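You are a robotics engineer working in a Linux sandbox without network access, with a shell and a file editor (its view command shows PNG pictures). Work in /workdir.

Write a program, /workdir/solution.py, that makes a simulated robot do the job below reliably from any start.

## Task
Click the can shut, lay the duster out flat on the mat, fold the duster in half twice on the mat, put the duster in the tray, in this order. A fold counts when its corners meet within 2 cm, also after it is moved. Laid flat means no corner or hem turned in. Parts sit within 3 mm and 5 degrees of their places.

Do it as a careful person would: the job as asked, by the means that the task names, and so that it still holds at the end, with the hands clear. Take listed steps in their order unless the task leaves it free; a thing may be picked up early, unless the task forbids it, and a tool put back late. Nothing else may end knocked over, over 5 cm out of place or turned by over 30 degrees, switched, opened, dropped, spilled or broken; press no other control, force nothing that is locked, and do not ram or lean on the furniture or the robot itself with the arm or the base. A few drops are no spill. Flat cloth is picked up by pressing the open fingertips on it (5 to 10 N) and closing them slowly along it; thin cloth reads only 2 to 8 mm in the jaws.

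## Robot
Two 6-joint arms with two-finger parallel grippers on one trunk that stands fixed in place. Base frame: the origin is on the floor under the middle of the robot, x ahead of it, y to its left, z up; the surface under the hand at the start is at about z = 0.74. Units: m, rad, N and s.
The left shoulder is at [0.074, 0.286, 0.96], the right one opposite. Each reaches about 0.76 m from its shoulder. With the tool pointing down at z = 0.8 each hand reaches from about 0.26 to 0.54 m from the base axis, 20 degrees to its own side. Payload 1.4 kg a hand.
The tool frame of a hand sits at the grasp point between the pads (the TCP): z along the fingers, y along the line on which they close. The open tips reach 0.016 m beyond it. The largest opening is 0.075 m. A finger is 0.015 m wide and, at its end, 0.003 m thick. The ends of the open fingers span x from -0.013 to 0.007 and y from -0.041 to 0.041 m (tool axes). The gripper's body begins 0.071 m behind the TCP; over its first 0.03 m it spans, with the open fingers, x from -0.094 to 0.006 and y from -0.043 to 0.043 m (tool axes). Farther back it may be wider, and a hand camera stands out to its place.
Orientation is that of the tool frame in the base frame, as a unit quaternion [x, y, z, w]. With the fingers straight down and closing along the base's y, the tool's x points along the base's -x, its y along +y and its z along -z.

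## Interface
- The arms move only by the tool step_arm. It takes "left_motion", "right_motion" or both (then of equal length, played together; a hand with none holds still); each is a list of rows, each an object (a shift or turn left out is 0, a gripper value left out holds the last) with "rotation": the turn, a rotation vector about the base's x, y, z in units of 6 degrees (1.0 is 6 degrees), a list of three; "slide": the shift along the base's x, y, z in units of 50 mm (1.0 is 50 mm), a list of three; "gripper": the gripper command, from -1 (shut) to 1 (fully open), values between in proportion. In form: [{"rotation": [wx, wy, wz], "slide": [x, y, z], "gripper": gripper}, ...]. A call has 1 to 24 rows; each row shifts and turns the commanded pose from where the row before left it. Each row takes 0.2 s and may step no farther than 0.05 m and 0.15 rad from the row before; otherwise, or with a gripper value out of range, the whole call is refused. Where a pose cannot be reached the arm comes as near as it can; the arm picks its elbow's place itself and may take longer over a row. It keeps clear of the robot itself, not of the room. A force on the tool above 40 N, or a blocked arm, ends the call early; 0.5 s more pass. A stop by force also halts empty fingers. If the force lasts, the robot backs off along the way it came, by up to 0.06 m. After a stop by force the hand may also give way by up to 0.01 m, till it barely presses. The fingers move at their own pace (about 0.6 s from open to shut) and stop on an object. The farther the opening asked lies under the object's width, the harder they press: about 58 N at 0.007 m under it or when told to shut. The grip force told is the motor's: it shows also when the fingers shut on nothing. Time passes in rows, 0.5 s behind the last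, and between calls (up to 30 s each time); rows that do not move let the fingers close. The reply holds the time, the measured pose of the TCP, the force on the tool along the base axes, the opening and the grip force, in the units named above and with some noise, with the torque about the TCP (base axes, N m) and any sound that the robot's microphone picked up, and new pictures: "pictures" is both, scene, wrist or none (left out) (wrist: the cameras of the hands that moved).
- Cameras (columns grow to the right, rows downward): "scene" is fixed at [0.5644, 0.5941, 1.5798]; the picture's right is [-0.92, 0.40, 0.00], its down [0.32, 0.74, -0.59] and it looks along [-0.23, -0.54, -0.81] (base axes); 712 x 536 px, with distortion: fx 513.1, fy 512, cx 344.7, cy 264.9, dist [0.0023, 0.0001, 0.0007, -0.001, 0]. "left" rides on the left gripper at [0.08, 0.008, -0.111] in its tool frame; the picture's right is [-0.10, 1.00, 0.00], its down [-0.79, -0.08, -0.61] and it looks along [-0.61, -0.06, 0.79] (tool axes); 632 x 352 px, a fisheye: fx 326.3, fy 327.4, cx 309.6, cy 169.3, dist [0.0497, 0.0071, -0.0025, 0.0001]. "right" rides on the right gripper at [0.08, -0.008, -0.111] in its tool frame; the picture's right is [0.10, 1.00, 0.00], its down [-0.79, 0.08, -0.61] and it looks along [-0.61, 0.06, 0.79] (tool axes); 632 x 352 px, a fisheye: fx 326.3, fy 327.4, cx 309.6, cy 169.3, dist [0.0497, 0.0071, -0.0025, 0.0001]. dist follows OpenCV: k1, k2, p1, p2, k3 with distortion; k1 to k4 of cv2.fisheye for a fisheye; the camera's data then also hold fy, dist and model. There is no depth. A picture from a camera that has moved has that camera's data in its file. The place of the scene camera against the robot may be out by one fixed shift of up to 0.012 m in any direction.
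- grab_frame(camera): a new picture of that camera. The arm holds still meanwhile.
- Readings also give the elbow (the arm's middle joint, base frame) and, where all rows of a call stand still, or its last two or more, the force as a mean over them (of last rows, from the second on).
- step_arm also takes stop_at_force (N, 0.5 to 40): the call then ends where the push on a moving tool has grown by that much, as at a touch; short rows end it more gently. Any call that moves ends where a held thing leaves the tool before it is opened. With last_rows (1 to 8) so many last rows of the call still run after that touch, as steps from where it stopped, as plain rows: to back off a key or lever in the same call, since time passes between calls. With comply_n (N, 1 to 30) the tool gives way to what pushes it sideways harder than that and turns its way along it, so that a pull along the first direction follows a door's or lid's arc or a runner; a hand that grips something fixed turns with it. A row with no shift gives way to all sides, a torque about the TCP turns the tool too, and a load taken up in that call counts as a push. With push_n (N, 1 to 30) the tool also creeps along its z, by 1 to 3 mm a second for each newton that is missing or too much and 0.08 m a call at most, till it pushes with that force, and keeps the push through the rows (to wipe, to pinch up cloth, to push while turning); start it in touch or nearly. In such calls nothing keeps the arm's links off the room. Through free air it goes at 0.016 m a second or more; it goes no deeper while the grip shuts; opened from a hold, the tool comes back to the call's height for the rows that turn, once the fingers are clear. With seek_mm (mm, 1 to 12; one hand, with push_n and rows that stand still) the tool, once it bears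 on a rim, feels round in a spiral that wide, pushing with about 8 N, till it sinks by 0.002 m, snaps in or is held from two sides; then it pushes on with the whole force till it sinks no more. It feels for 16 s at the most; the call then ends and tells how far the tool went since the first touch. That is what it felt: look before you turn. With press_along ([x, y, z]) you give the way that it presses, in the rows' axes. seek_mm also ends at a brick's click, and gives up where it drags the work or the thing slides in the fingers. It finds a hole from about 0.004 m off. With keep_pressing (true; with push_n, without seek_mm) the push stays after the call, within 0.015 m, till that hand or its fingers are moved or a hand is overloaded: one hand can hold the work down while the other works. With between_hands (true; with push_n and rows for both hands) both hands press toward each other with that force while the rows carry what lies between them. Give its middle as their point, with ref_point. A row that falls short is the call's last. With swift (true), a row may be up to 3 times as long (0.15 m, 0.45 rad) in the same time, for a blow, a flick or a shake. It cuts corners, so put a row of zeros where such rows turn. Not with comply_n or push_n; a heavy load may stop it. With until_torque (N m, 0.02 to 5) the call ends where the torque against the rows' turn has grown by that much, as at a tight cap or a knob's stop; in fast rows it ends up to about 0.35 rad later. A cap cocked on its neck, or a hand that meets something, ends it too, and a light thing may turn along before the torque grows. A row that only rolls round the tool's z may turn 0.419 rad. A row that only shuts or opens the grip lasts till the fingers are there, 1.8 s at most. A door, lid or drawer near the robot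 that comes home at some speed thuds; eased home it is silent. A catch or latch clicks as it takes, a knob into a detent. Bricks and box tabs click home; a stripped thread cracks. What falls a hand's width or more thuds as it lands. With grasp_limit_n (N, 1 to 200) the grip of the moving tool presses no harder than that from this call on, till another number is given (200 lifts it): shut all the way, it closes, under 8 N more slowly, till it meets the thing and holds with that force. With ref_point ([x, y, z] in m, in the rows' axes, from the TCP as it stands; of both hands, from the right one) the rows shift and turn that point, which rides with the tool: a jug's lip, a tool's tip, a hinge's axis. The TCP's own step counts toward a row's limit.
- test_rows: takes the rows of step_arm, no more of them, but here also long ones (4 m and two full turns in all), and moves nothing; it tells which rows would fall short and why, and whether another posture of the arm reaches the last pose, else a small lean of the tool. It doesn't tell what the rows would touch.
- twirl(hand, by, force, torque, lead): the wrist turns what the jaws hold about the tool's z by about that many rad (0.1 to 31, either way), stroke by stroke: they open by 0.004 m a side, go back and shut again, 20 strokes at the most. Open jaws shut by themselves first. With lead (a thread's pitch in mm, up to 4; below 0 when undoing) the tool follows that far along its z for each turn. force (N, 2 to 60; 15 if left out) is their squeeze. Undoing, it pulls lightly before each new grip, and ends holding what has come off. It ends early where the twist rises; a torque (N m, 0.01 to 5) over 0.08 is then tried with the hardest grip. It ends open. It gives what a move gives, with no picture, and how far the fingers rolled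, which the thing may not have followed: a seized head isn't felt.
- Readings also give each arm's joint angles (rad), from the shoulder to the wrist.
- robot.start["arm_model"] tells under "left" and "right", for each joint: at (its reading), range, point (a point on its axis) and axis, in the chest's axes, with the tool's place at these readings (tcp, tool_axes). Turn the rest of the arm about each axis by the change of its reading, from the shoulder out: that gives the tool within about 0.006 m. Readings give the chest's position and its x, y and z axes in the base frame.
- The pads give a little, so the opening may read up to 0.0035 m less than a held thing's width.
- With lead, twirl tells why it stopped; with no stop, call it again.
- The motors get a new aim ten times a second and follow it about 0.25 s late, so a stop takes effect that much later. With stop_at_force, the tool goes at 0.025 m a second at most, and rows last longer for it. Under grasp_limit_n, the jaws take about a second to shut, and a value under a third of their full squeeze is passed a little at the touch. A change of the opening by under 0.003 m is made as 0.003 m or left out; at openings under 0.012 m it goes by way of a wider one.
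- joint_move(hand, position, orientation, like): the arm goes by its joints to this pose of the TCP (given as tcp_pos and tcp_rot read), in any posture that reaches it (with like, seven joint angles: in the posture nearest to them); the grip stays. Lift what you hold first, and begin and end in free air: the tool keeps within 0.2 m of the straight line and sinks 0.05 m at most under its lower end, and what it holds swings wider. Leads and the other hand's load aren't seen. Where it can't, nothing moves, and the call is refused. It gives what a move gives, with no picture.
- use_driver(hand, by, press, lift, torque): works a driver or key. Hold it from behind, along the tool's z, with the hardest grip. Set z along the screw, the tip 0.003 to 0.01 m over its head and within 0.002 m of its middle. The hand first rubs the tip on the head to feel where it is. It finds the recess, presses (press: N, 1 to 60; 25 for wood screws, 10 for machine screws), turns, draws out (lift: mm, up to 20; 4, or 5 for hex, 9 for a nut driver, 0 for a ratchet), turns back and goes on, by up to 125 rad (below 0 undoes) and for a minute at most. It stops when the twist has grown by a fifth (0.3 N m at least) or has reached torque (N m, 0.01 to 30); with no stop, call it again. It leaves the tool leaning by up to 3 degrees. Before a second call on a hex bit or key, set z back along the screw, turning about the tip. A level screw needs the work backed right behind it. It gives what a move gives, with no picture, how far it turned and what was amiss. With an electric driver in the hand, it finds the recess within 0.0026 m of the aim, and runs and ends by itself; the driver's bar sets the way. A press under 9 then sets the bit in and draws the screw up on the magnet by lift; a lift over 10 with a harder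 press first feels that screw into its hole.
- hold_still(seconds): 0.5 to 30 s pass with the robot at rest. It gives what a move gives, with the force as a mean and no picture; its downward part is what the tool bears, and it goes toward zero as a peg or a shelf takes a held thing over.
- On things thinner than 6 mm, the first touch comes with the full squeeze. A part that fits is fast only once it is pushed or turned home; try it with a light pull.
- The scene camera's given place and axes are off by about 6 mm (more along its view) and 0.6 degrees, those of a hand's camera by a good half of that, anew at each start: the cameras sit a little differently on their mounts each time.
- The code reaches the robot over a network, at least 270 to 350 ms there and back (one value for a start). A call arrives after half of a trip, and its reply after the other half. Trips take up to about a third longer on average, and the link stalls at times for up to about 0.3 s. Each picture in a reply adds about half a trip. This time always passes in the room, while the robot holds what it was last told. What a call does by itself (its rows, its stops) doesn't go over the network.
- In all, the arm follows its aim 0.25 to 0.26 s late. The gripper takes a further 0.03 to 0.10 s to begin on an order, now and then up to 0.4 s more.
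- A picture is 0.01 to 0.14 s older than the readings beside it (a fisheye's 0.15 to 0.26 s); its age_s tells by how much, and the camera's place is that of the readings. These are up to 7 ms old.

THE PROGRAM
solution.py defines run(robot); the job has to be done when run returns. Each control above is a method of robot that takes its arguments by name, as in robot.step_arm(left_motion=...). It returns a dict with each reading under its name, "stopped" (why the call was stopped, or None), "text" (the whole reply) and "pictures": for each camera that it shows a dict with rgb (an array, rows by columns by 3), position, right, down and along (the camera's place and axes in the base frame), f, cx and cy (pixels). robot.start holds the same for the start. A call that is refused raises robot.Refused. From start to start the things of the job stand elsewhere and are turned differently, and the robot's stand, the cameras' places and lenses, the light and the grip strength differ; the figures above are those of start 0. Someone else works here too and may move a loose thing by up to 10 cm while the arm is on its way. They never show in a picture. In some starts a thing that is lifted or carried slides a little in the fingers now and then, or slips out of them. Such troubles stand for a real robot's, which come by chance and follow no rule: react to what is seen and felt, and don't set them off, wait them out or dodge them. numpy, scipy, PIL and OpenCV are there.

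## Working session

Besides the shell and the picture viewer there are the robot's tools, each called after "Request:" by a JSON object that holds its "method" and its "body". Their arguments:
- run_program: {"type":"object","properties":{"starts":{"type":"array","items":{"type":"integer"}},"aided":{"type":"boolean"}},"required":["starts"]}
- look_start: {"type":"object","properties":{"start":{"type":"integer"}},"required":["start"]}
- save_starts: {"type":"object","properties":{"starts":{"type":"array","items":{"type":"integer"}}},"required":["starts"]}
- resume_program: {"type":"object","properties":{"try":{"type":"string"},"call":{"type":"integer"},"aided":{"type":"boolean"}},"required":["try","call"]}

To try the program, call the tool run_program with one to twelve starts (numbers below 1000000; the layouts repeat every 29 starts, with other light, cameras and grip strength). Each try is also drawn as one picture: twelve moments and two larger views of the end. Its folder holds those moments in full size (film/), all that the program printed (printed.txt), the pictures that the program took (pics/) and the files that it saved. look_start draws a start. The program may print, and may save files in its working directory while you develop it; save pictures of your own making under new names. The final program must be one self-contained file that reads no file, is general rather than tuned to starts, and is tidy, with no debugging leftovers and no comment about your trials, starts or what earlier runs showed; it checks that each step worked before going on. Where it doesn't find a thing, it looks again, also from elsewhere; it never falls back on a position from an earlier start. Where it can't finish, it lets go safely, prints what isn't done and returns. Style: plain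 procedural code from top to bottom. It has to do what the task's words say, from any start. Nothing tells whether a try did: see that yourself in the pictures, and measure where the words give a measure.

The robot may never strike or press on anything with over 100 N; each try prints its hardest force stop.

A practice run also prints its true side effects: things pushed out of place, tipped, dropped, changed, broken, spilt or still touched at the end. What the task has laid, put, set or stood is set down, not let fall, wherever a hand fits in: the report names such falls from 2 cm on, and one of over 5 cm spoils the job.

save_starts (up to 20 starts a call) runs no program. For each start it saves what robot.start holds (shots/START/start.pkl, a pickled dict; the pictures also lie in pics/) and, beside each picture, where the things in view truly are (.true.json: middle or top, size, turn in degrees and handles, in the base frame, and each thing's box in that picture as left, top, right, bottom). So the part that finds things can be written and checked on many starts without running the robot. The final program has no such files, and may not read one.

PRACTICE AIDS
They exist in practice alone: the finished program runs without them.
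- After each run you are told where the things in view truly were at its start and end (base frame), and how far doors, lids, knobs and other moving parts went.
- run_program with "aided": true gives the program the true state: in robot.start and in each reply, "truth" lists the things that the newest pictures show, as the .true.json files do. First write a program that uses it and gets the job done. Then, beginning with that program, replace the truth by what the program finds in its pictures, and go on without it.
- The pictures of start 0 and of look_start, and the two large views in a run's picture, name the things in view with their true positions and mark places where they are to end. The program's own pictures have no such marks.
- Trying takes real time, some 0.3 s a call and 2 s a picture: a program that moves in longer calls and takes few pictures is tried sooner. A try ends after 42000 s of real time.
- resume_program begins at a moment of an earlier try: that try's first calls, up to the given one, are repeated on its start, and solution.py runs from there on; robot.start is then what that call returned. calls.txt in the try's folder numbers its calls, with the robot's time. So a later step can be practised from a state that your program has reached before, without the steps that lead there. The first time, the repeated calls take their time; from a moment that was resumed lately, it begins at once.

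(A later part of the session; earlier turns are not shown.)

```bash
cd /workdir/dev; cat cloth.py
```

```text
# ---------------------------------------------------------------- holding the duster

PRESS = {"push_n": 7, "press_along": [0, 0, -1]}
AWKWARD = 3.5
SPAN = 0.25


def obstacles(hand):
    """Posts on the can, the tray and the other hand."""
    other = OTHER[hand]
    return np.vstack([ring(S["can"], 0.03, 0.045), tray_posts(*S["tray"]), hand_points(*pose(other), opening(other))])


def facing(hand, xy, yaw, lean=0, width=0.04):
    """The cheapest way to stand on a point with the fingers facing about along yaw: its cost and the hand's turn."""
    p, posts, best = above(xy, 0.0), obstacles(hand), (np.inf, None)
    for off in (0, 15, -15, 30, -30, 45, -45):
        if abs(off) / 30 < best[0]:
            R = posed(hand, p, yaw + off, lean)[1]
            cost = (abs(off) / 30 + 4 * (1 + R[2, 2]) + 30 * max(0, 0.2 - margin(hand, p, R))
                    + 300 * max(0, 0.015 - clearance(hand_points(p, R, width), posts)))
            best = min(best, (cost, R), key=lambda choice: choice[0])
    return best


def tilted(R, way, degrees):
    """The hand's turn with its side toward this way raised."""
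    return rot(np.radians(degrees) * np.r_[way[1], -way[0], 0]) @ R


def press(hand, R, width, rows=5):
    """Press the fingertips down, making up for what the wrist lags behind this turn."""
    p, Q = aim(hand)
    return play({hand: [(p, R @ pose(hand)[1].T @ Q)] + [None] * rows}, {hand: width}, **PRESS)


def pinch(hand, xy, R, width=0.04, level=0.008):
    """Press the open fingertips down, close them slowly and lift a little."""
    if not lower(hand, above(xy, level), R, widths={hand: width}):
        return False
    press(hand, R, width)
    z, roll = height(hand), np.degrees(pose(hand)[1][2, 1]) #dbg
    shut([hand], 6, **PRESS)
    move({hand: (above(aim(hand)[0], 0.02), R)}, 0.012, rest=1)
    print(" pinch %s %s w %.0f roll %.1f/%.1f lean %.0f z %.1f o %.1f" % (hand, sys._getframe(1).f_code.co_name, width * 1000, np.degrees(R[2, 1]), roll, np.degrees(np.arcsin(-R[2, 0])), z * 1000, opening(hand) * 1000)) #dbg
    return holding([hand]) and opening(hand) > 0.0012


def take_corner(hand, corner, bite):
    """Pinch a corner this far in from its tip, after a close look at it; a miss is followed by another kind of bite."""
    first = V["first"].pop(); V["first"].insert(0, first) #dbg
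    for deeper, width, tilt in ((0, first, 0), (0.003, 0.098 - first, 0), (0.004, 0.06, 3), (0.006, 0.06, -3)):
        cost, R = facing(hand, corner["point"], corner["inward"], width=width)
        if cost > AWKWARD:
            continue
        parts = duster_borders(hover(hand, corner["point"], R, 0.07, width), corner["point"], 0.1)
        corner = outermost(parts, corner["inward"] + 180, corner["point"], 0.04)
        if corner is None:
            return False
        S["bite"][hand] = bite + deeper
        if pinch(hand, corner["point"] + S["bite"][hand] * direction(corner["inward"]), tilted(R, R[:, 1], tilt), width):
            return True
    return False


def take_tip(hand, middle, tip):
    """Creep up on a tip that stands out of the heap till the fingers catch its very end."""
    outward = unit(tip - middle)
    for distance in (0.14, 0.06):
        cost, R = facing(hand, tip + 0.01 * outward, heading(-outward), 20)
        if cost > AWKWARD:
            return False
        border, sure = duster_border(hover(hand, tip, R, distance), tip, 0.12, 0.012)
        near = border[sure & (np.linalg.norm(border - tip, axis=1) < 0.3 * distance)]
        if not len(near):
            return False
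        tip = near[np.argmax(near @ outward)]
    ahead = unit(-R[:2, 0])
    if not lower(hand, above(tip - 0.014 * ahead, 0.004), R):
        return False
    for k in range(9):
        if shut([hand]) and opening(hand) > 0.0014:
            print(" crept", k, opening(hand)) #dbg
            return True
        grip([hand], [0.04])
        move({hand: (aim(hand)[0] + above(tip + (0.005 * k - 0.009) * ahead, 0.004) - pose(hand)[0], R)}, rest=1)
    return False


def sag(hand):
    """How far the hand hangs below its aim."""
    return max(-0.005, aim(hand)[0][2] - pose(hand)[0][2])


def side_by_side(middle, face, span, level, toe=35):
    """Poses for both hands, level and turned toward each other."""
    return {hand: reaching(hand, above(middle + side * span / 2 * direction(face + 90), level + sag(hand)), tool(face - side * toe))
            for hand, side in SIDE.items()}


def sweep(start, face, span, stops, toe=35, **options):
    """Carry both hands side by side through stops: each a way ahead of the start and a height. True if both still hold."""
    paths, last = {hand: [] for hand in HANDS}, {hand: aim(hand) for hand in HANDS}
    for ahead, level in stops:
        goals = side_by_side(start + ahead * direction(face), face, span, level, toe)
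        rows = max(len(line(hand, last[hand], goals[hand], 0.025)) for hand in HANDS)
        for hand in HANDS:
            paths[hand] += line(hand, last[hand], goals[hand], rows=rows)
        last = goals
    play({hand: path + [None] * 2 for hand, path in paths.items()}, **options)
    return holding(HANDS)


def carry(hand, start, way, yaw, stops, **options):
    """Take one hand through stops: each a way from the start and a height."""
    path, last = [], aim(hand)
    for ahead, level in stops:
        goal = reaching(hand, *posed(hand, above(start + ahead * way, level + sag(hand)), yaw))
        path, last = path + line(hand, last, goal, 0.018), goal
    return play({hand: path + [None] * 2}, **options)


def release(hands, width=0.016):
    grip(hands, [width] * 3)
    move({hand: reaching(hand, aim(hand)[0] - 0.06 * aim(hand)[1][:, 2], aim(hand)[1]) for hand in hands}, 0.015)


def pat(corners):
    """Press corners that curl up flat; each is given as its tip and the way inward."""
    spots = {hand: tip + 0.012 * direction(inward) for hand, (tip, inward) in corners.items()}
    turns = {hand: facing(hand, spots[hand], inward, width=0) for hand, (tip, inward) in corners.items()}
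    hands = [hand for hand in corners if turns[hand][0] < AWKWARD]
    if hands:
        travel({hand: (above(spots[hand], 0.05), turns[hand][1]) for hand in hands}, 0.06, {hand: 0 for hand in hands})
        if settle({hand: above(spots[hand], 0.042) for hand in hands}, 0.004):
            for hand in hands:
                grip([hand], [0] * 14, push_n=10, press_along=[0, 0, -1])
        shift(hands, 0.08 * UP, 0.02)


def spread(corners):
    """Undo the pinch at corners: stand astride the ridge that it left and open the fingers."""
    spots = {hand: c["point"] + 0.03 * direction(c["inward"]) for hand, c in corners.items()}
    turns = {hand: facing(hand, spots[hand], c["inward"], width=0.05) for hand, c in corners.items()}
    hands = [hand for hand in corners if turns[hand][0] < AWKWARD]
    if hands:
        travel({hand: (above(spots[hand], 0.04), turns[hand][1]) for hand in hands}, 0.1, {hand: 0.02 for hand in hands})
        if settle({hand: above(spots[hand], 0.03) for hand in hands}, 0.003):
            for hand in hands:
                grip([hand], [0.02] * 11, **PRESS)
                grip([hand], [0.03, 0.04, 0.05] + [0.05] * 3, **PRESS)
        shift(hands, 0.08 * UP, 0.02)


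def set_down():
    """Lower what the hands still hold of the duster, let go of it and draw the hands back."""
    hands = [hand for hand in HANDS if holding([hand])]
    if hands:
        move({hand: reaching(hand, above(aim(hand)[0], 0.015 + sag(hand)), aim(hand)[1]) for hand in hands}, 0.025, rest=1)
        release(hands)
    park()


# ---------------------------------------------------------------- laying the duster flat

def near_edge():
    return max(S["mat"][0] - S["mat"][3] + 0.02, 0.245)


def between_hands():
    return (aim("left")[0] + aim("right")[0])[:2] / 2


def find_duster(level=0.003):
    """With the hands out of the way, the duster's outline from the scene picture, or else from a hand's camera."""
    set_down()
    centre, view = S["mat"][:2], look()
    can, score = find_disc(view, LID, S["can"], 0.15, 0.045)
    S["can"] = can if score > 0.35 else S["can"]
    border, sure = duster_border(view, centre + [0.02, 0], 0.48, level)
    for hand, spot in (("right", (0.05, -0.22)), ("left", (0, 0)), ("right", (0, -0.4)), ("left", (0, 0.3))):
        if area_of(border) > 0.06 and sure.mean() > 0.5:
            break
        seen = duster_border(overlook(hand, centre + spot), centre + spot, 0.3, level)
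        border, sure = max((border, sure), seen, key=lambda found: area_of(found[0]))
        park([hand])
    return border, sure


def take_two(four):
    """Take the two near corners of a duster that lies mostly open."""
    face = heading(four[3]["tip"] - four[0]["tip"]) - 90
    return abs(wrap(face)) < 40 and all(take_corner(hand, dict(corner, inward=face - 45 * SIDE[hand]), 0.004)
                                        for hand, corner in (("right", four[0]), ("left", four[3])))


def take_one(border, sure, attempt):
    """Take a corner that lies clear, or else a tip of the heap, or else its middle; gives the hand that holds it."""
    middle = border.mean(0)
    corners = [(facing(hand, c["tip"], c["inward"])[0] + SIDE[hand] - 10 * min(c["hems"]), hand, c)
               for c in corners_of(border, sure) if c["clean"] and area_of(border) > 0.55 for hand in HANDS]
    for _, hand, corner in sorted(corners, key=lambda choice: choice[0])[:2]:
        if take_corner(hand, corner, 0.008):
            return hand
        park()
    hand = min(HANDS, key=lambda hand: length(middle - shoulder(hand)[:2]) + 0.12 * SIDE[hand])
    seen = duster_border(overlook(hand, middle, 0.2), middle, 0.19, 0.015)[0] if area_of(border) < 0.33 else border
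    if area_of(seen) < 0.06:
        return None
    middle = (seen.min(0) + seen.max(0)) / 2
    for turn in np.roll([-135, 180, -90, 135], -attempt)[:3]:
        if take_tip(hand, middle, seen[np.argmax(seen @ direction(turn * -SIDE[hand]))]):
            return hand
    cost, R = facing(hand, middle, heading(middle - shoulder(hand)[:2]))
    travel({hand: (above(middle, 0.08), R)}, 0.1, {hand: 0.04})
    return hand if cost < AWKWARD and pinch(hand, middle, R, level=0.03) else None


def trail(hand, start, way, yaw, stops):
    """Let the duster hang from one hand, then draw it onto the mat so that its lowest point, a corner, trails behind."""
    move({hand: reaching(hand, above(aim(hand)[0], max(0.2, height(hand))), aim(hand)[1])}, 0.03)
    move({hand: posed(hand, above((start + aim(hand)[0][:2]) / 2, 0.42), yaw, 30, 70)}, 0.03)
    move({hand: posed(hand, above(start, 0.43), yaw, 30, 70)}, 0.03, rest=4)
    report(" hang") #dbg
    for along, level in stops:
        move({hand: posed(hand, above(start + along * direction(way), level), yaw, 20, 70)}, 0.025)
    return holding([hand])


def regrip(hand):
    """Lay the duster down away from the robot and take the corner that trails with the right hand."""
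    start = np.array([0.3, S["mat"][1] - 0.05])
    trail(hand, start, 0, heading(start + [0.15, 0] - shoulder(hand)[:2]), [(0.0, 0.39), (0.08, 0.31), (0.25, 0.13), (0.3, 0.04)])
    tail = outermost([find_duster()], 180)
    print(" regrip", tail and (tail["tip"], round(tail["angle"]), tail["hems"])) #dbg
    return tail is not None and take_corner("right", tail, 0.008)


def take_hem(least):
    """Trail the duster from the right hand and, if it is long enough, take a hem near the trailing corner with the left."""
    start = np.array([S["mat"][0] / 2 + 0.19, min(S["mat"][1] + 0.13, 0.265)])
    if not trail("right", start, -100, 70, [(0.0, 0.39), (0.1, 0.32), (0.31, 0.13)]):
        return False
    spot, held = start - [0, 0.01], pose("right")[0][:2]
    parts = duster_borders(hover("left", spot, posed("left", above(spot, 0.1), -80)[1], 0.17), spot, 0.19)
    tail = outermost(parts, 80)
    print(" tail", tail and (tail["tip"], round(tail["angle"]), tail["hems"], round(length(tail["point"] - held), 3))) #dbg
    if tail is None or length(tail["point"] - held) < least:
        return False
    side = 0 if tail["hems"][1] < 0.05 < tail["hems"][0] else 1
    border = np.vstack([border for border, _ in parts])
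    spot = border[np.argmin(np.linalg.norm(border - tail["point"] - 0.06 * tail["ways"][side], axis=1))]
    inward = direction(heading(spot - tail["point"]) + (90, -90)[side])
    cost, R = facing("left", spot, heading(held - spot))
    if cost > AWKWARD:
        return False
    travel({"left": (above(spot + 0.012 * inward, 0.04), R)}, 0.06, {"left": 0.04})
    return any(pinch("left", spot + bite * inward, tilted(R, R[:, 1] * (R[:2, 1] @ inward), tilt))
               for bite, tilt in ((0.008, 3), (0.024, 0), (0.012, 5)))


def take_neighbour():
    """Hang the duster between a corner and the far hem, lay the corner that hangs lowest on the mat and take it instead of the hem."""
    start = np.array([near_edge(), S["mat"][1]])
    sweep(start, 0, 0.26, [(0.06, 0.2)], 60)
    sweep(start, 0, 0.3, [(0.0, 0.27)], 60)
    if not sweep(start, 0, 0.3, [(0.0, 0.24), (0.1, 0.17), (0.27, 0.05)], 50):
        return False
    move({"left": reaching("left", aim("left")[0] - 0.03 * UP, aim("left")[1])}, 0.015, rest=1)
    grip(["left"], [0.02, 0.04, 0.04])
    spot, held = start + [0.07, 0], pose("right")[0][:2]
    corner = outermost(duster_borders(hover("left", spot, posed("left", above(spot, 0.1), -30)[1], 0.16), spot, 0.19), 170)
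    print(" next", corner and (corner["tip"], round(corner["angle"]), corner["hems"], round(length(corner["tip"] - held), 3))); report(" wedge") #dbg
    return corner is not None and length(corner["point"] - held) > 0.17 and take_corner("left", corner, 0.008)


def open_out(hand):
    """From any hold on the duster, work on till the hands hold two neighbouring corners."""
    for least in (0.27, 0.2):
        if hand == "right" and take_hem(least):
            return take_neighbour()
        park([OTHER[hand]])
        if not (holding([hand]) and regrip(hand)):
            return False
        hand = "right"
    return False


def lay_out(span):
    """Let the duster hang from two corners far out, then draw it flat onto the mat toward the robot."""
    start = np.array([max(S["mat"][0] - S["mat"][3] + 0.025, 0.25), S["mat"][1] + 0.005])
    far = next((ahead for ahead in np.arange(0.38, 0.28, -0.01)
                if min(margin(hand, *goal) for hand, goal in side_by_side(start + [ahead, 0], 0, span, 0.3).items()) > 0.15), 0.28)
    sweep(between_hands(), 0, span - 0.025, [(0.03, 0.15)])
    if sweep(start, 0, span - 0.01, [(far - 0.27, 0.32)]):
        sweep(start, 0, span, [(far, 0.3), (far - 0.01, 0.25), (far - 0.15, 0.17), (0.13, 0.095)])
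        sweep(start, 0, span + 0.018, [(0.06, 0.04), (0.0, 0.012)])


def best_side(border, four, repeats):
    """The side to hang the duster from, counted from the near one: whole, straight and opposite a faulty one."""
    faults = []
    for k in range(4):
        a, b = four[k - 1]["tip"], four[k]["tip"]
        chord = a + np.linspace(0.1, 0.9, 17)[:, None] * (b - a)
        faults.append(abs(length(b - a) - HEM + 0.007) + 3 * np.linalg.norm(border - chord[:, None], axis=2).min(1).mean())
    return int(np.argmin(faults - 0.5 * np.roll(faults, 2) + [0.03 * repeats - 0.03, 0, 1, 0]))


def turn_duster(four, by):
    """Press on two opposite corners and steer the duster round on the mat by this angle."""
    right, left = (four[k + (by < 0)]["point"] for k in (0, 2))
    middle, goal = (right + left) / 2, np.array([max(S["mat"][0] - 0.02, 0.39), S["mat"][1] - 0.005])
    radius, paths = length(left - right) / 2 - 0.045, {hand: [] for hand in HANDS}
    for t in np.linspace(0, 1, 17):
        for hand, side in SIDE.items():
            spot = middle + t * (goal - middle) + side * radius * direction(heading(left - right) + t * by)
            paths[hand].append(reaching(hand, above(spot, 0.0), tool((t - 0.5) * by - 15 * side)))
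    travel({hand: (paths[hand][0][0] + 0.045 * UP, paths[hand][0][1]) for hand in HANDS}, 0.1, {hand: 0 for hand in HANDS})
    if settle({hand: paths[hand][0][0] + 0.025 * UP for hand in HANDS}, 0.005, loose=0.012):
        going = grip(HANDS, [0] * 12, **PRESS)
        for k in range(1, 17, 4):
            going = going and play({hand: [(np.r_[p[:2], aim(hand)[0][2]], R) for p, R in paths[hand][k:k + 4]] for hand in HANDS}, **PRESS)
    shift(HANDS, 0.08 * UP, 0.02)


def lies_flat(border, least):
    """Whether an outline is that of the whole duster on the mat, with no corner or hem turned in."""
    four, sides = four_corners(border)
    across = [length(four[k]["point"] - four[k + 2]["point"]) for k in (0, 1)]
    print("flat? %.3f" % area_of(border), sides, np.array(across), [(round(c["angle"]), round(c["blunt"] * 1000)) for c in four], "%.3f" % beyond_mat(border)); report(" truly t=%.0f" % S["reply"]["time"]) #dbg
    return (area_of(border) > least and sides.min() > 0.26 and min(across) > 0.388 and beyond_mat(border) < 0.006
            and all(c["blunt"] < 0.008 and c["angle"] < 110 for c in four[1:3]))


def lay_flat():
    """Work the duster open till it lies flat on the mat; gives its corners, or None."""
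    passes, repeats, laid = 0, 0, 0
    for attempt in range(7):
        if S["reply"]["time"] > LIMIT: return None #dbg
        border, sure = find_duster()
        if not len(border):
            continue
        four, sides = four_corners(border)
        if area_of(border) > 0.7:
            lies_flat(border, 0.9) #dbg
            spread({"right": four[0], "left": four[3]})
            border, sure = find_duster()
            four, sides = four_corners(border)
        if lies_flat(border, max(0.895, 0.935 - 0.01 * laid)):
            return four
        if area_of(border) > min(0.5 + 0.07 * passes, 0.8):
            side = best_side(border, four, repeats)
            by = wrap(90 - heading(four[side - 1]["tip"] - four[side]["tip"]))
            print(" side", "NRFL"[side], round(by)) #dbg
            if abs(by) > 30:
                turn_duster(four, np.clip(by, -100, 100))
                four, sides = four_corners(find_duster()[0])
                report(" turned") #dbg
            passes, repeats = passes + 1, 0 if side else repeats + 1
            if 0.18 < sides[0] < 0.33 and take_two(four):
                laid += 1
                lay_out(np.clip(sides[0], 0.245, 0.265))
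        else:
            passes, repeats = 0, 0
            hand = take_one(border, sure, attempt)
            if hand and open_out(hand):
                laid += 1
                lay_out(0.258)
    return None
```

```bash
cd /workdir/dev; cat fold.py e35.py dbg.py ed.py
```

```text
# ---------------------------------------------------------------- folding


def lower_corner(view, hand, face):
    """The corner of the lower layer on this hand's side, or None."""
    side, held = SIDE[hand], on_plane(view, project(view, pose(hand)[0]))[0]
    tips = [c for c in corners_in(view, pose(hand)[0][:2], 0.11) if abs(wrap(c["inward"] - face + 45 * side)) < 30
            and 60 < c["angle"] < 125 and min(c["hems"]) > 0.02 and length(c["point"] - held) > 0.022]
    print(" lower", hand, [(c["tip"], round(c["angle"]), round(c["blunt"] * 1000)) for c in tips]) #dbg
    return min(tips, key=lambda c: c["tip"] @ direction(face - 45 * side))["tip"] if tips else None


def fold_once(four):
    """Hang the duster from two corners, lay its lower half on the mat and bring the held corners back onto the other two."""
    if not take_two(four):
        return False
    start, face = np.array([max(0.305, S["mat"][0] - S["mat"][3] + 0.035), S["mat"][1] + 0.008]), 0.0
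    sweep(between_hands(), face, SPAN, [(0.06, 0.15), (0.08, 0.31)])
    sweep(start, face, SPAN, [(-0.03, 0.31)])
    sweep(start, face, SPAN, [(-0.035, 0.26), (0.045, 0.19), (0.215, 0.09), (0.14, 0.075)])
    tips = {hand: None for hand in HANDS}
    for ahead in (0.08, 0.05, 0.02):
        if not sweep(start, face, SPAN, [(ahead, 0.04)], pictures="wrist"):
            return False
        seen = views()
        for hand in HANDS:
            tip = lower_corner(seen[hand], hand, face)
            tips[hand] = tips[hand] if tip is None else tip
        if all(tip is not None for tip in tips.values()):
            break
    else:
        return False
    face = heading(tips["left"] - tips["right"]) - 90
    inward = {hand: face - 45 * side for hand, side in SIDE.items()}
    spots = {hand: tips[hand] + (S["bite"][hand] + 0.002) * direction(inward[hand]) for hand in HANDS}
    middle = (spots["left"] + spots["right"]) / 2
    sweep(middle, face, SPAN, [(0.012, 0.03)])
    settle({hand: above(middle + side * SPAN / 2 * direction(face + 90), 0.012) for hand, side in SIDE.items()}, 0.003, 2)
    settle({hand: above(spots[hand], 0.008) for hand in HANDS}, 0.003, 2)
    release(HANDS)
    pairs("released") #dbg
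    spread({hand: {"point": tips[hand], "inward": inward[hand]} for hand in HANDS})
    return True


def find_strip():
    """The middles of the right and left ends of the duster, if it lies folded once on the mat."""
    border, sure = find_duster()
    four, sides = four_corners(border)
    print("strip? %.3f" % area_of(border), sides, four and [(round(c["angle"]), round(c["blunt"] * 1000)) for c in four]); pairs(" truly") #dbg
    if not (0.44 < area_of(border) < 0.54 and sides[::2].min() > 0.265 and np.abs(sides[1::2] - HEM / 2 + 0.006).max() < 0.02 and beyond_mat(border) < 0.01):
        return None
    return (four[0]["tip"] + four[1]["tip"]) / 2, (four[2]["tip"] + four[3]["tip"]) / 2


def find_end(spot, inward, yaw):
    """Look at an end of the folded duster from above; gives its right and left corners, seen from outside, or None."""
    view = hover("left", spot - 0.035 * direction(yaw), posed("left", above(spot, 0.1), yaw)[1], 0.13, OPEN)
    ends = []
    for side in (-1, 1):
        near = spot + side * HEM / 4 * direction(inward + 90)
        tips = [c["tip"] for c in corners_in(view, spot, 0.14, 0.004) if abs(wrap(c["inward"] - inward + 45 * side)) < 30
                and 55 < c["angle"] < 125 and max(c["hems"]) > 0.02 and length(c["tip"] - near) < 0.03]
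        ends.append(min(tips, key=lambda tip: tip @ direction(inward - 45 * side), default=near))
    print(" end", ends) #dbg
    return ends


def scoop(hand, spot, inward, yaw, width, tilt):
    """With one finger on the cloth and one on the mat before its edge, push all layers up against the first."""
    way = direction(inward)
    start = spot + (width / 2 - 0.007) * way
    R = easiest(hand, above(start, 0), (tilted(tool(yaw, lean), way, tilt) for lean in range(0, 40, 3)))[1]
    travel({hand: (above(start - 0.008 * way, 0.05), R)}, 0.06, {hand: width})
    if not lower(hand, above(start, 0.011), R):
        return False
    press(hand, R, width, 7)
    film(hand, "r%.1f" % np.degrees(pose(hand)[1][2, 1])) #dbg
    p, R = aim(hand)
    play({hand: line(hand, (p, R), (p + np.r_[(width / 2 + 0.002) * way, 0], R), rows=8) + [None]}, {hand: np.linspace(width, 0, 9)[1:]}, **PRESS)
    shut([hand], 1)
    print(" scoop %.1f z %.1f o %.1f" % ((pose(hand)[0][:2] - spot) @ way * 1000, height(hand) * 1000, opening(hand) * 1000)); film(hand, "o%.1f" % (opening(hand) * 1000)) #dbg
    return holding([hand])


def left_behind(hand, spot):
    """Whether the hand's camera still shows cloth on the mat round a point."""
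    _, log, seen = overhead(hand_view(hand), spot, 0.008, 0.002, 0.002)
    print(" behind %.2f seen %.2f" % (colour(log, "yellow").mean(), seen.mean())) #dbg
    return (colour(log, "yellow") & seen).mean() > 0.4


def folded_width(hand, corner, onward):
    """How far the new crease lies from the strip's left end at its near and far edges, or None."""
    axes = np.array([direction(onward + 180), direction(onward - 90)])
    border, sure = duster_border(hand_view(hand), corner + [HEM / 4, HEM / 4] @ axes, 0.16, 0.004)
    away, along = axes @ (border[sure] - corner).T
    lines = []
    for part, pick in ((away < 0.015, np.min), (away > 0.11, np.max)):
        rows = [(s, away[part & (np.abs(along - s) < 0.005)]) for s in np.arange(0.015, 0.13, 0.01)]
        rows = np.array([(s, pick(row)) for s, row in rows if len(row)])
        lines.append(np.polyval(np.polyfit(*rows.T, 1), [0, HEM / 2]) if len(rows) > 4 else None)
    print(" lines", lines) #dbg
    return None if lines[1] is None else lines[1] - (0 if lines[0] is None else np.clip(lines[0], -0.02, 0.01))


def fold_again(right, left):
    """Take the strip's right end, carry it over onto the left end and stroke its hem out."""
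    hand, face = "left", heading(left - right)
    (d, c), (b, a) = find_end(left, face + 180, face - 90), find_end(right, face, face - 90)
    inward, onward = heading(a - b) - 90, heading(d - c) - 90
    if not scoop(hand, a + V["at"] * (b - a), inward, inward - 90, V["wide"], V["tilt"]):
        return False
    start = pose(hand)[0][:2]
    end = d + (start - a) @ unit(b - a) * unit(c - d)
    way, far = unit(end - start), length(end - start)
    carry(hand, start, way, inward - 90, [(0.03, 0.03), (0.07, 0.055)], pictures="wrist")
    film(hand, "lift") #dbg
    missed = left_behind(hand, a + 0.025 * direction(inward - 45))
    pairs("lifted") #dbg
    carry(hand, start, way, onward - 90, [(0.12, 0.075), (far - 0.09, 0.06)])
    short = 0.06
    for _ in range(4):
        shift([hand], above(end - short * way, 0.028) - pose(hand)[0], 0.012, rest=2, pictures="wrist")
        crease = folded_width(hand, d, onward)
        spare = 0.0 if crease is None else crease @ [0.8, 0.2] - HEM / 2 + 0.002
        short = (end - pose(hand)[0][:2]) @ way
        print(" crease", crease, "spare %.1f short %.1f z %.1f" % (spare * 1000, short * 1000, height(hand) * 1000)) #dbg
        if spare < 0.002 or short < 0.01:
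            break
        short = max(0.005, short - 1.5 * spare)
    pairs("coming") #dbg
    if not holding([hand]):
        return False
    grip([hand], [0.03] * 4)
    shift([hand], np.r_[(short + 0.02) * way, 0.0], 0.01)
    pairs("open") #dbg
    pat({hand: (d, onward - 135)})
    return True


def find_square():
    """The corner where the duster's four corners lie, if it lies folded twice on the mat."""
    border, sure = find_duster()
    four, sides = four_corners(border)
    print("square? %.3f" % area_of(border), sides, four and [(round(c["angle"]), round(c["blunt"] * 1000)) for c in four]); pairs(" truly") #dbg
    return four if 0.21 < area_of(border) < 0.3 and np.abs(sides - HEM / 2).max() < 0.025 else None


def find_corner(hand, tip, inward, level):
    """A closer look at the corner where the four layers end."""
    view = hover(hand, tip + 0.02 * direction(inward), posed(hand, above(tip, 0.1), inward + 45)[1], 0.12, OPEN)
    tips = [c["tip"] for c in corners_in(view, tip, 0.14, level) if length(c["tip"] - tip) < 0.04 and abs(wrap(c["inward"] - inward)) < 40]
    return min(tips, key=lambda found: found @ direction(inward), default=tip)


def stow(four):
    """Scoop up the folded duster next to its corners, let it hang and draw it into the tray."""
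    hand, (middle, turn) = "left", S["tray"]
    tips = np.array([c["tip"] for c in four])
    face = heading(tips[1] + tips[2] - tips[0] - tips[3])
    spot, inward = tips[3] + 0.03 * direction(face), face - 90
    border, sure = duster_border(hover(hand, spot, posed(hand, above(spot, 0.1), face)[1], 0.12, 0.07), spot, 0.1, 0.008)
    edge = (border - spot)[sure & (np.abs((border - spot) @ direction(face)) < 0.015)] @ direction(inward)
    spot = spot + np.clip(edge.min() if len(edge) else 0.0, -0.015, 0.015) * direction(inward)
    if not scoop(hand, spot, inward, face, V["swide"], V["stilt"]):
        return False
    pairs("scooped") #dbg
    start, way = pose(hand)[0][:2], direction(face - 60)
    carry(hand, start, way, face, [(0.02, 0.03), (0.045, 0.055)], pictures="wrist")
    film(hand, "lift") #dbg
    missed = left_behind(hand, tips[3] + 0.015 * direction(face - 45))
    carry(hand, start, way, face, [(0.06, 0.125), (0.11, 0.22)], pictures="wrist")
    pairs("lifted") #dbg
    face = wrap(turn, 90)
    way = direction(face - 60)
    middle = middle - 0.012 * direction(face + 90)
    carry(hand, middle, way, face, [(0.0, 0.23), (0.085, 0.22)], pictures="wrist")
    carry(hand, middle, way, face, [(0.085, 0.19), (0.035, 0.135), (-0.025, 0.075)], pictures="wrist")
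    carry(hand, middle, way, face, [(-0.063, 0.028)], pictures="wrist")
    pairs("down") #dbg
    grip([hand], [0.03] * 4)
    shift([hand], np.r_[0.02 * direction(face + 90), 0.025], 0.01)
    pairs("open") #dbg
    tip = find_corner(hand, middle + HEM / 8 ** 0.5 * direction(face + 135), face - 45, 0.018)
    print(" corner", tip) #dbg
    pat({hand: (tip, face - 45)})
    return True
V={}; LIMIT=520
def run(robot):
    n=[0,1,3,5,8,9,11,14,16,17,21,28].index(startno())
    V.update(first=[0.04,0.058,0.058], wide=(0.044,0.054)[n%2], at=0.42, tilt=3.5, swide=(0.05,0.062)[n//2%2], stilt=(6,5)[n//2%2]); print(V)
    begin(robot); survey(); frame()
    ok=close_can(); mark('can %s'%ok)
    if not ok: return
    park(); clear_mat(); mark('tray')
    flat=lay_flat(); mark('flat %s'%bool(flat))
    if flat and fold_once(flat):
        ends=find_strip(); mark('once')
        if ends and fold_again(*ends):
            c=find_square(); mark('twice')
            if c and stow(c):
                set_down(); mark('stowed'); pairs('stowed')
    set_down(); keep()
import time, pickle, os
np.set_printoptions(precision=3, suppress=True, linewidth=170)
T0 = time.time()
def truth(name="duster"):
    for cam in ("scene", "right", "left"):
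        g = S["robot"].grab_frame(camera=cam); r = [t for t in g["truth"] if t["name"] == name]
        if cam == "scene": LAST[:] = [g["pictures"][cam]]
        if r: return r[0]
    return {"centre": None}
def frame():
    m = np.array([t for t in S["robot"].start["truth"] if t["name"] == "mat"][0]["top"]) if "off" not in S else None
    if m is not None: S["off"] = m
    return lambda p: np.r_[S["mat"][:2], 0] + (np.array(p) - S["off"] * [1, 1, 0]) @ rot([0, 0, S["mat"][2]]).T
def cloth(tag=""):
    t = truth(); c = frame()(t["own_corners"])
    d = [round(float(np.linalg.norm(c[i] - c[j])), 3) for i, j in [(0, 1), (1, 2), (2, 3), (3, 0), (0, 2), (1, 3)]]
    print("%.0f" % S["reply"]["time"], tag, c.round(3).tolist(), t["lies_open"], t["top_z"], d)
    return c
def show(tag, hands=HANDS):
    r = S["reply"]
    print("%.0f %s" % (r["time"], tag), *["%s p%s aim%s f%s o%.4f" % (h[0], pose(h)[0], aim(h)[0], r[h + "_wrist_force"], r[h + "_opening"]) for h in hands], (r["stopped"] or "")[24:90])
def keep():
    pickle.dump({k: v for k, v in S.items() if k not in ("robot", "reply")}, open("state.pkl", "wb"))
def restore(robot, name):
    begin(robot); a = S["aim"]
    S.update(pickle.load(open("/workdir/runs/%s/state.pkl" % name, "rb"))); S["aim"] = a
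def both(x,yc,w,h,yaw=25,step=0.025,least=15,**o):
    move({hd: posed(hd,above((x,yc+w/2*SIDE[hd]),h),-yaw*SIDE[hd],least,65) for hd in HANDS},step,**o)
def note(tag):
    c = frame()(truth()["own_corners"]); 
    print("%.0f"%S["reply"]["time"], tag, (c*100).round(0).astype(int).tolist(), *["%s%s %.1f"%(h[0],(pose(h)[0]*100).round(0).astype(int).tolist(),opening(h)*1000) for h in HANDS if opening(h)<0.03])
    return c
def dists(c): return [round(length(c[i]-c[j])*100) for i,j in [(0,1),(1,2),(2,3),(3,0),(0,2),(1,3)]]
def startno(): return int(os.getcwd().split('start')[-1])
def true_corners(): return frame()(truth()['own_corners'])
def report(tag):
    t=truth(); c=frame()(t['own_corners']); print(tag,'open %.2f top %.3f'%(t['lies_open'],t['top_z']),dists(c)); return c,frame()(t['centre']),t['lies_open']
import sys
_play=play
def play(paths,widths=None,**o):
    ok=_play(paths,widths,**o); r=S['reply']; f=sys._getframe(1); names=[]
    while f and len(names)<3:
        if f.f_code.co_name not in ('move','shift','grip','<genexpr>'): names.append(f.f_code.co_name)
        f=f.f_back
    with open('log.txt','a') as out:
        print('%.0f'%r['time'],'<'.join(names[:2]),*['%s %s d%s y%.0f p%.0f r%.1f f%s o%.1f'%(h[0],np.round((pose(h)[0]-TABLE*UP)*1000).astype(int),np.round((aim(h)[0]-pose(h)[0])*1000).astype(int),heading(pose(h)[1][:,1])-90,np.degrees(np.arcsin(-pose(h)[1][2,0])),np.degrees(np.arcsin(pose(h)[1][2,1])),np.round(r[h+'_wrist_force']).astype(int),opening(h)*1000) for h in paths],'STOP '+r['stopped'][:110] if r['stopped'] else '',r.get('heard') or '',*[l[:150] for l in r['text'].split('\n') if not l.startswith(('left_','right_','left joints','right joints','time','chest','stopped','heard')) and 'picture' not in l and l.strip()],file=out)
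    return ok
def pairs(tag):
    t=truth(); c=frame()(t['own_corners']); print(tag,'open %.2f top %.3f'%(t['lies_open'],t['top_z']),((c-TABLE*UP)*1000).round().astype(int).tolist(),[round(length(c[i]-c[j])*1000) for i,j in [(0,1),(1,2),(2,3),(3,0),(0,2),(1,3)]]); return c
import builtins
def print(*a,file=None):
    if file is not None: return builtins.print(*a,file=file)
    with open('notes.txt','a') as out: builtins.print(*a,file=out)
LAST=[]; COUNT=[0]
def shot(tag):
    v=make_view('scene',S['reply'],LAST[0]); size=315; c=S['mat'][:2]+[-0.01,0.03]; g=np.linspace(0.25,-0.25,size); X,Y=np.meshgrid(c[0]+g,c[1]+g,indexing='ij')
    px=project(v,np.c_[X.ravel(),Y.ravel(),np.full(X.size,TABLE+0.003)]).reshape(size,size,2); COUNT[0]+=1
    cv2.imwrite('s%03d_%s.jpg'%(COUNT[0],tag.strip().replace(' ','_').replace('?','')),sample(v['rgb'],px)[:,:,::-1]); return COUNT[0]
def report(tag):
    t=truth(); c=frame()(t['own_corners']); print('#%d'%shot('%s %.2f'%(tag,t['lies_open'])),tag.strip(),'%.2f'%t['lies_open'],dists(c),'z',np.round((c[:,2]-TABLE)*100).astype(int)); return c
def pairs(tag):
    t=truth(); c=frame()(t['own_corners']); print('#%d'%shot(tag),tag.strip(),'%.2f'%t['lies_open'],((c-TABLE*UP)*1000).round().astype(int).tolist(),sorted(round(length(c[i]-c[j])*1000) for i,j in [(0,1),(1,2),(2,3),(3,0),(0,2),(1,3)])); return c
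def mark(tag):
    print('== %s t=%.0f'%(tag,S['reply']['time'])); keep()
def film(hand,tag):
    im=(S['reply'] if hand in S['reply'].get('pictures',{}) else S['robot'].grab_frame(camera=hand))['pictures'][hand]['rgb'][::-1,::-1,::-1]; COUNT[0]+=1; cv2.imwrite('w%03d_%s.jpg'%(COUNT[0],tag),im)
def pairs(tag):
    t=truth(); c=frame()(t['own_corners']); c=c[np.argsort(c[:,1])]
    print('#%d'%shot(tag),tag.strip(),'%.2f'%t['lies_open'],((c-TABLE*UP)*1000).round().astype(int).tolist(),[d for d in sorted(round(length(c[i]-c[j])*1000) for i,j in [(0,1),(1,2),(2,3),(3,0),(0,2),(1,3)]) if d<200][-2:]); return c
import re
def sub(f,a,b,cnt=1):
    s=open(f).read(); assert a in s,(f,a); open(f,'w').write(s.replace(a,b,cnt))
def _find(s,name):
    m=re.search(r'^def %s\(.*?(?=\n\n\n(?:def |# ---)|\n*\Z)'%name,s,re.S|re.M); assert m,name; return m
def put(f,name,text):
    s=open(f).read(); m=_find(s,name); open(f,'w').write(s[:m.start()]+text.strip('\n')+s[m.end():])
def cut(f,name):
    s=open(f).read(); m=_find(s,name); open(f,'w').write(s[:m.start()-3]+s[m.end():]); return m.group(0)
def after(f,name,text):
    s=open(f).read(); m=_find(s,name); open(f,'w').write(s[:m.end()]+'\n\n\n'+text.strip('\n')+s[m.end():])
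```

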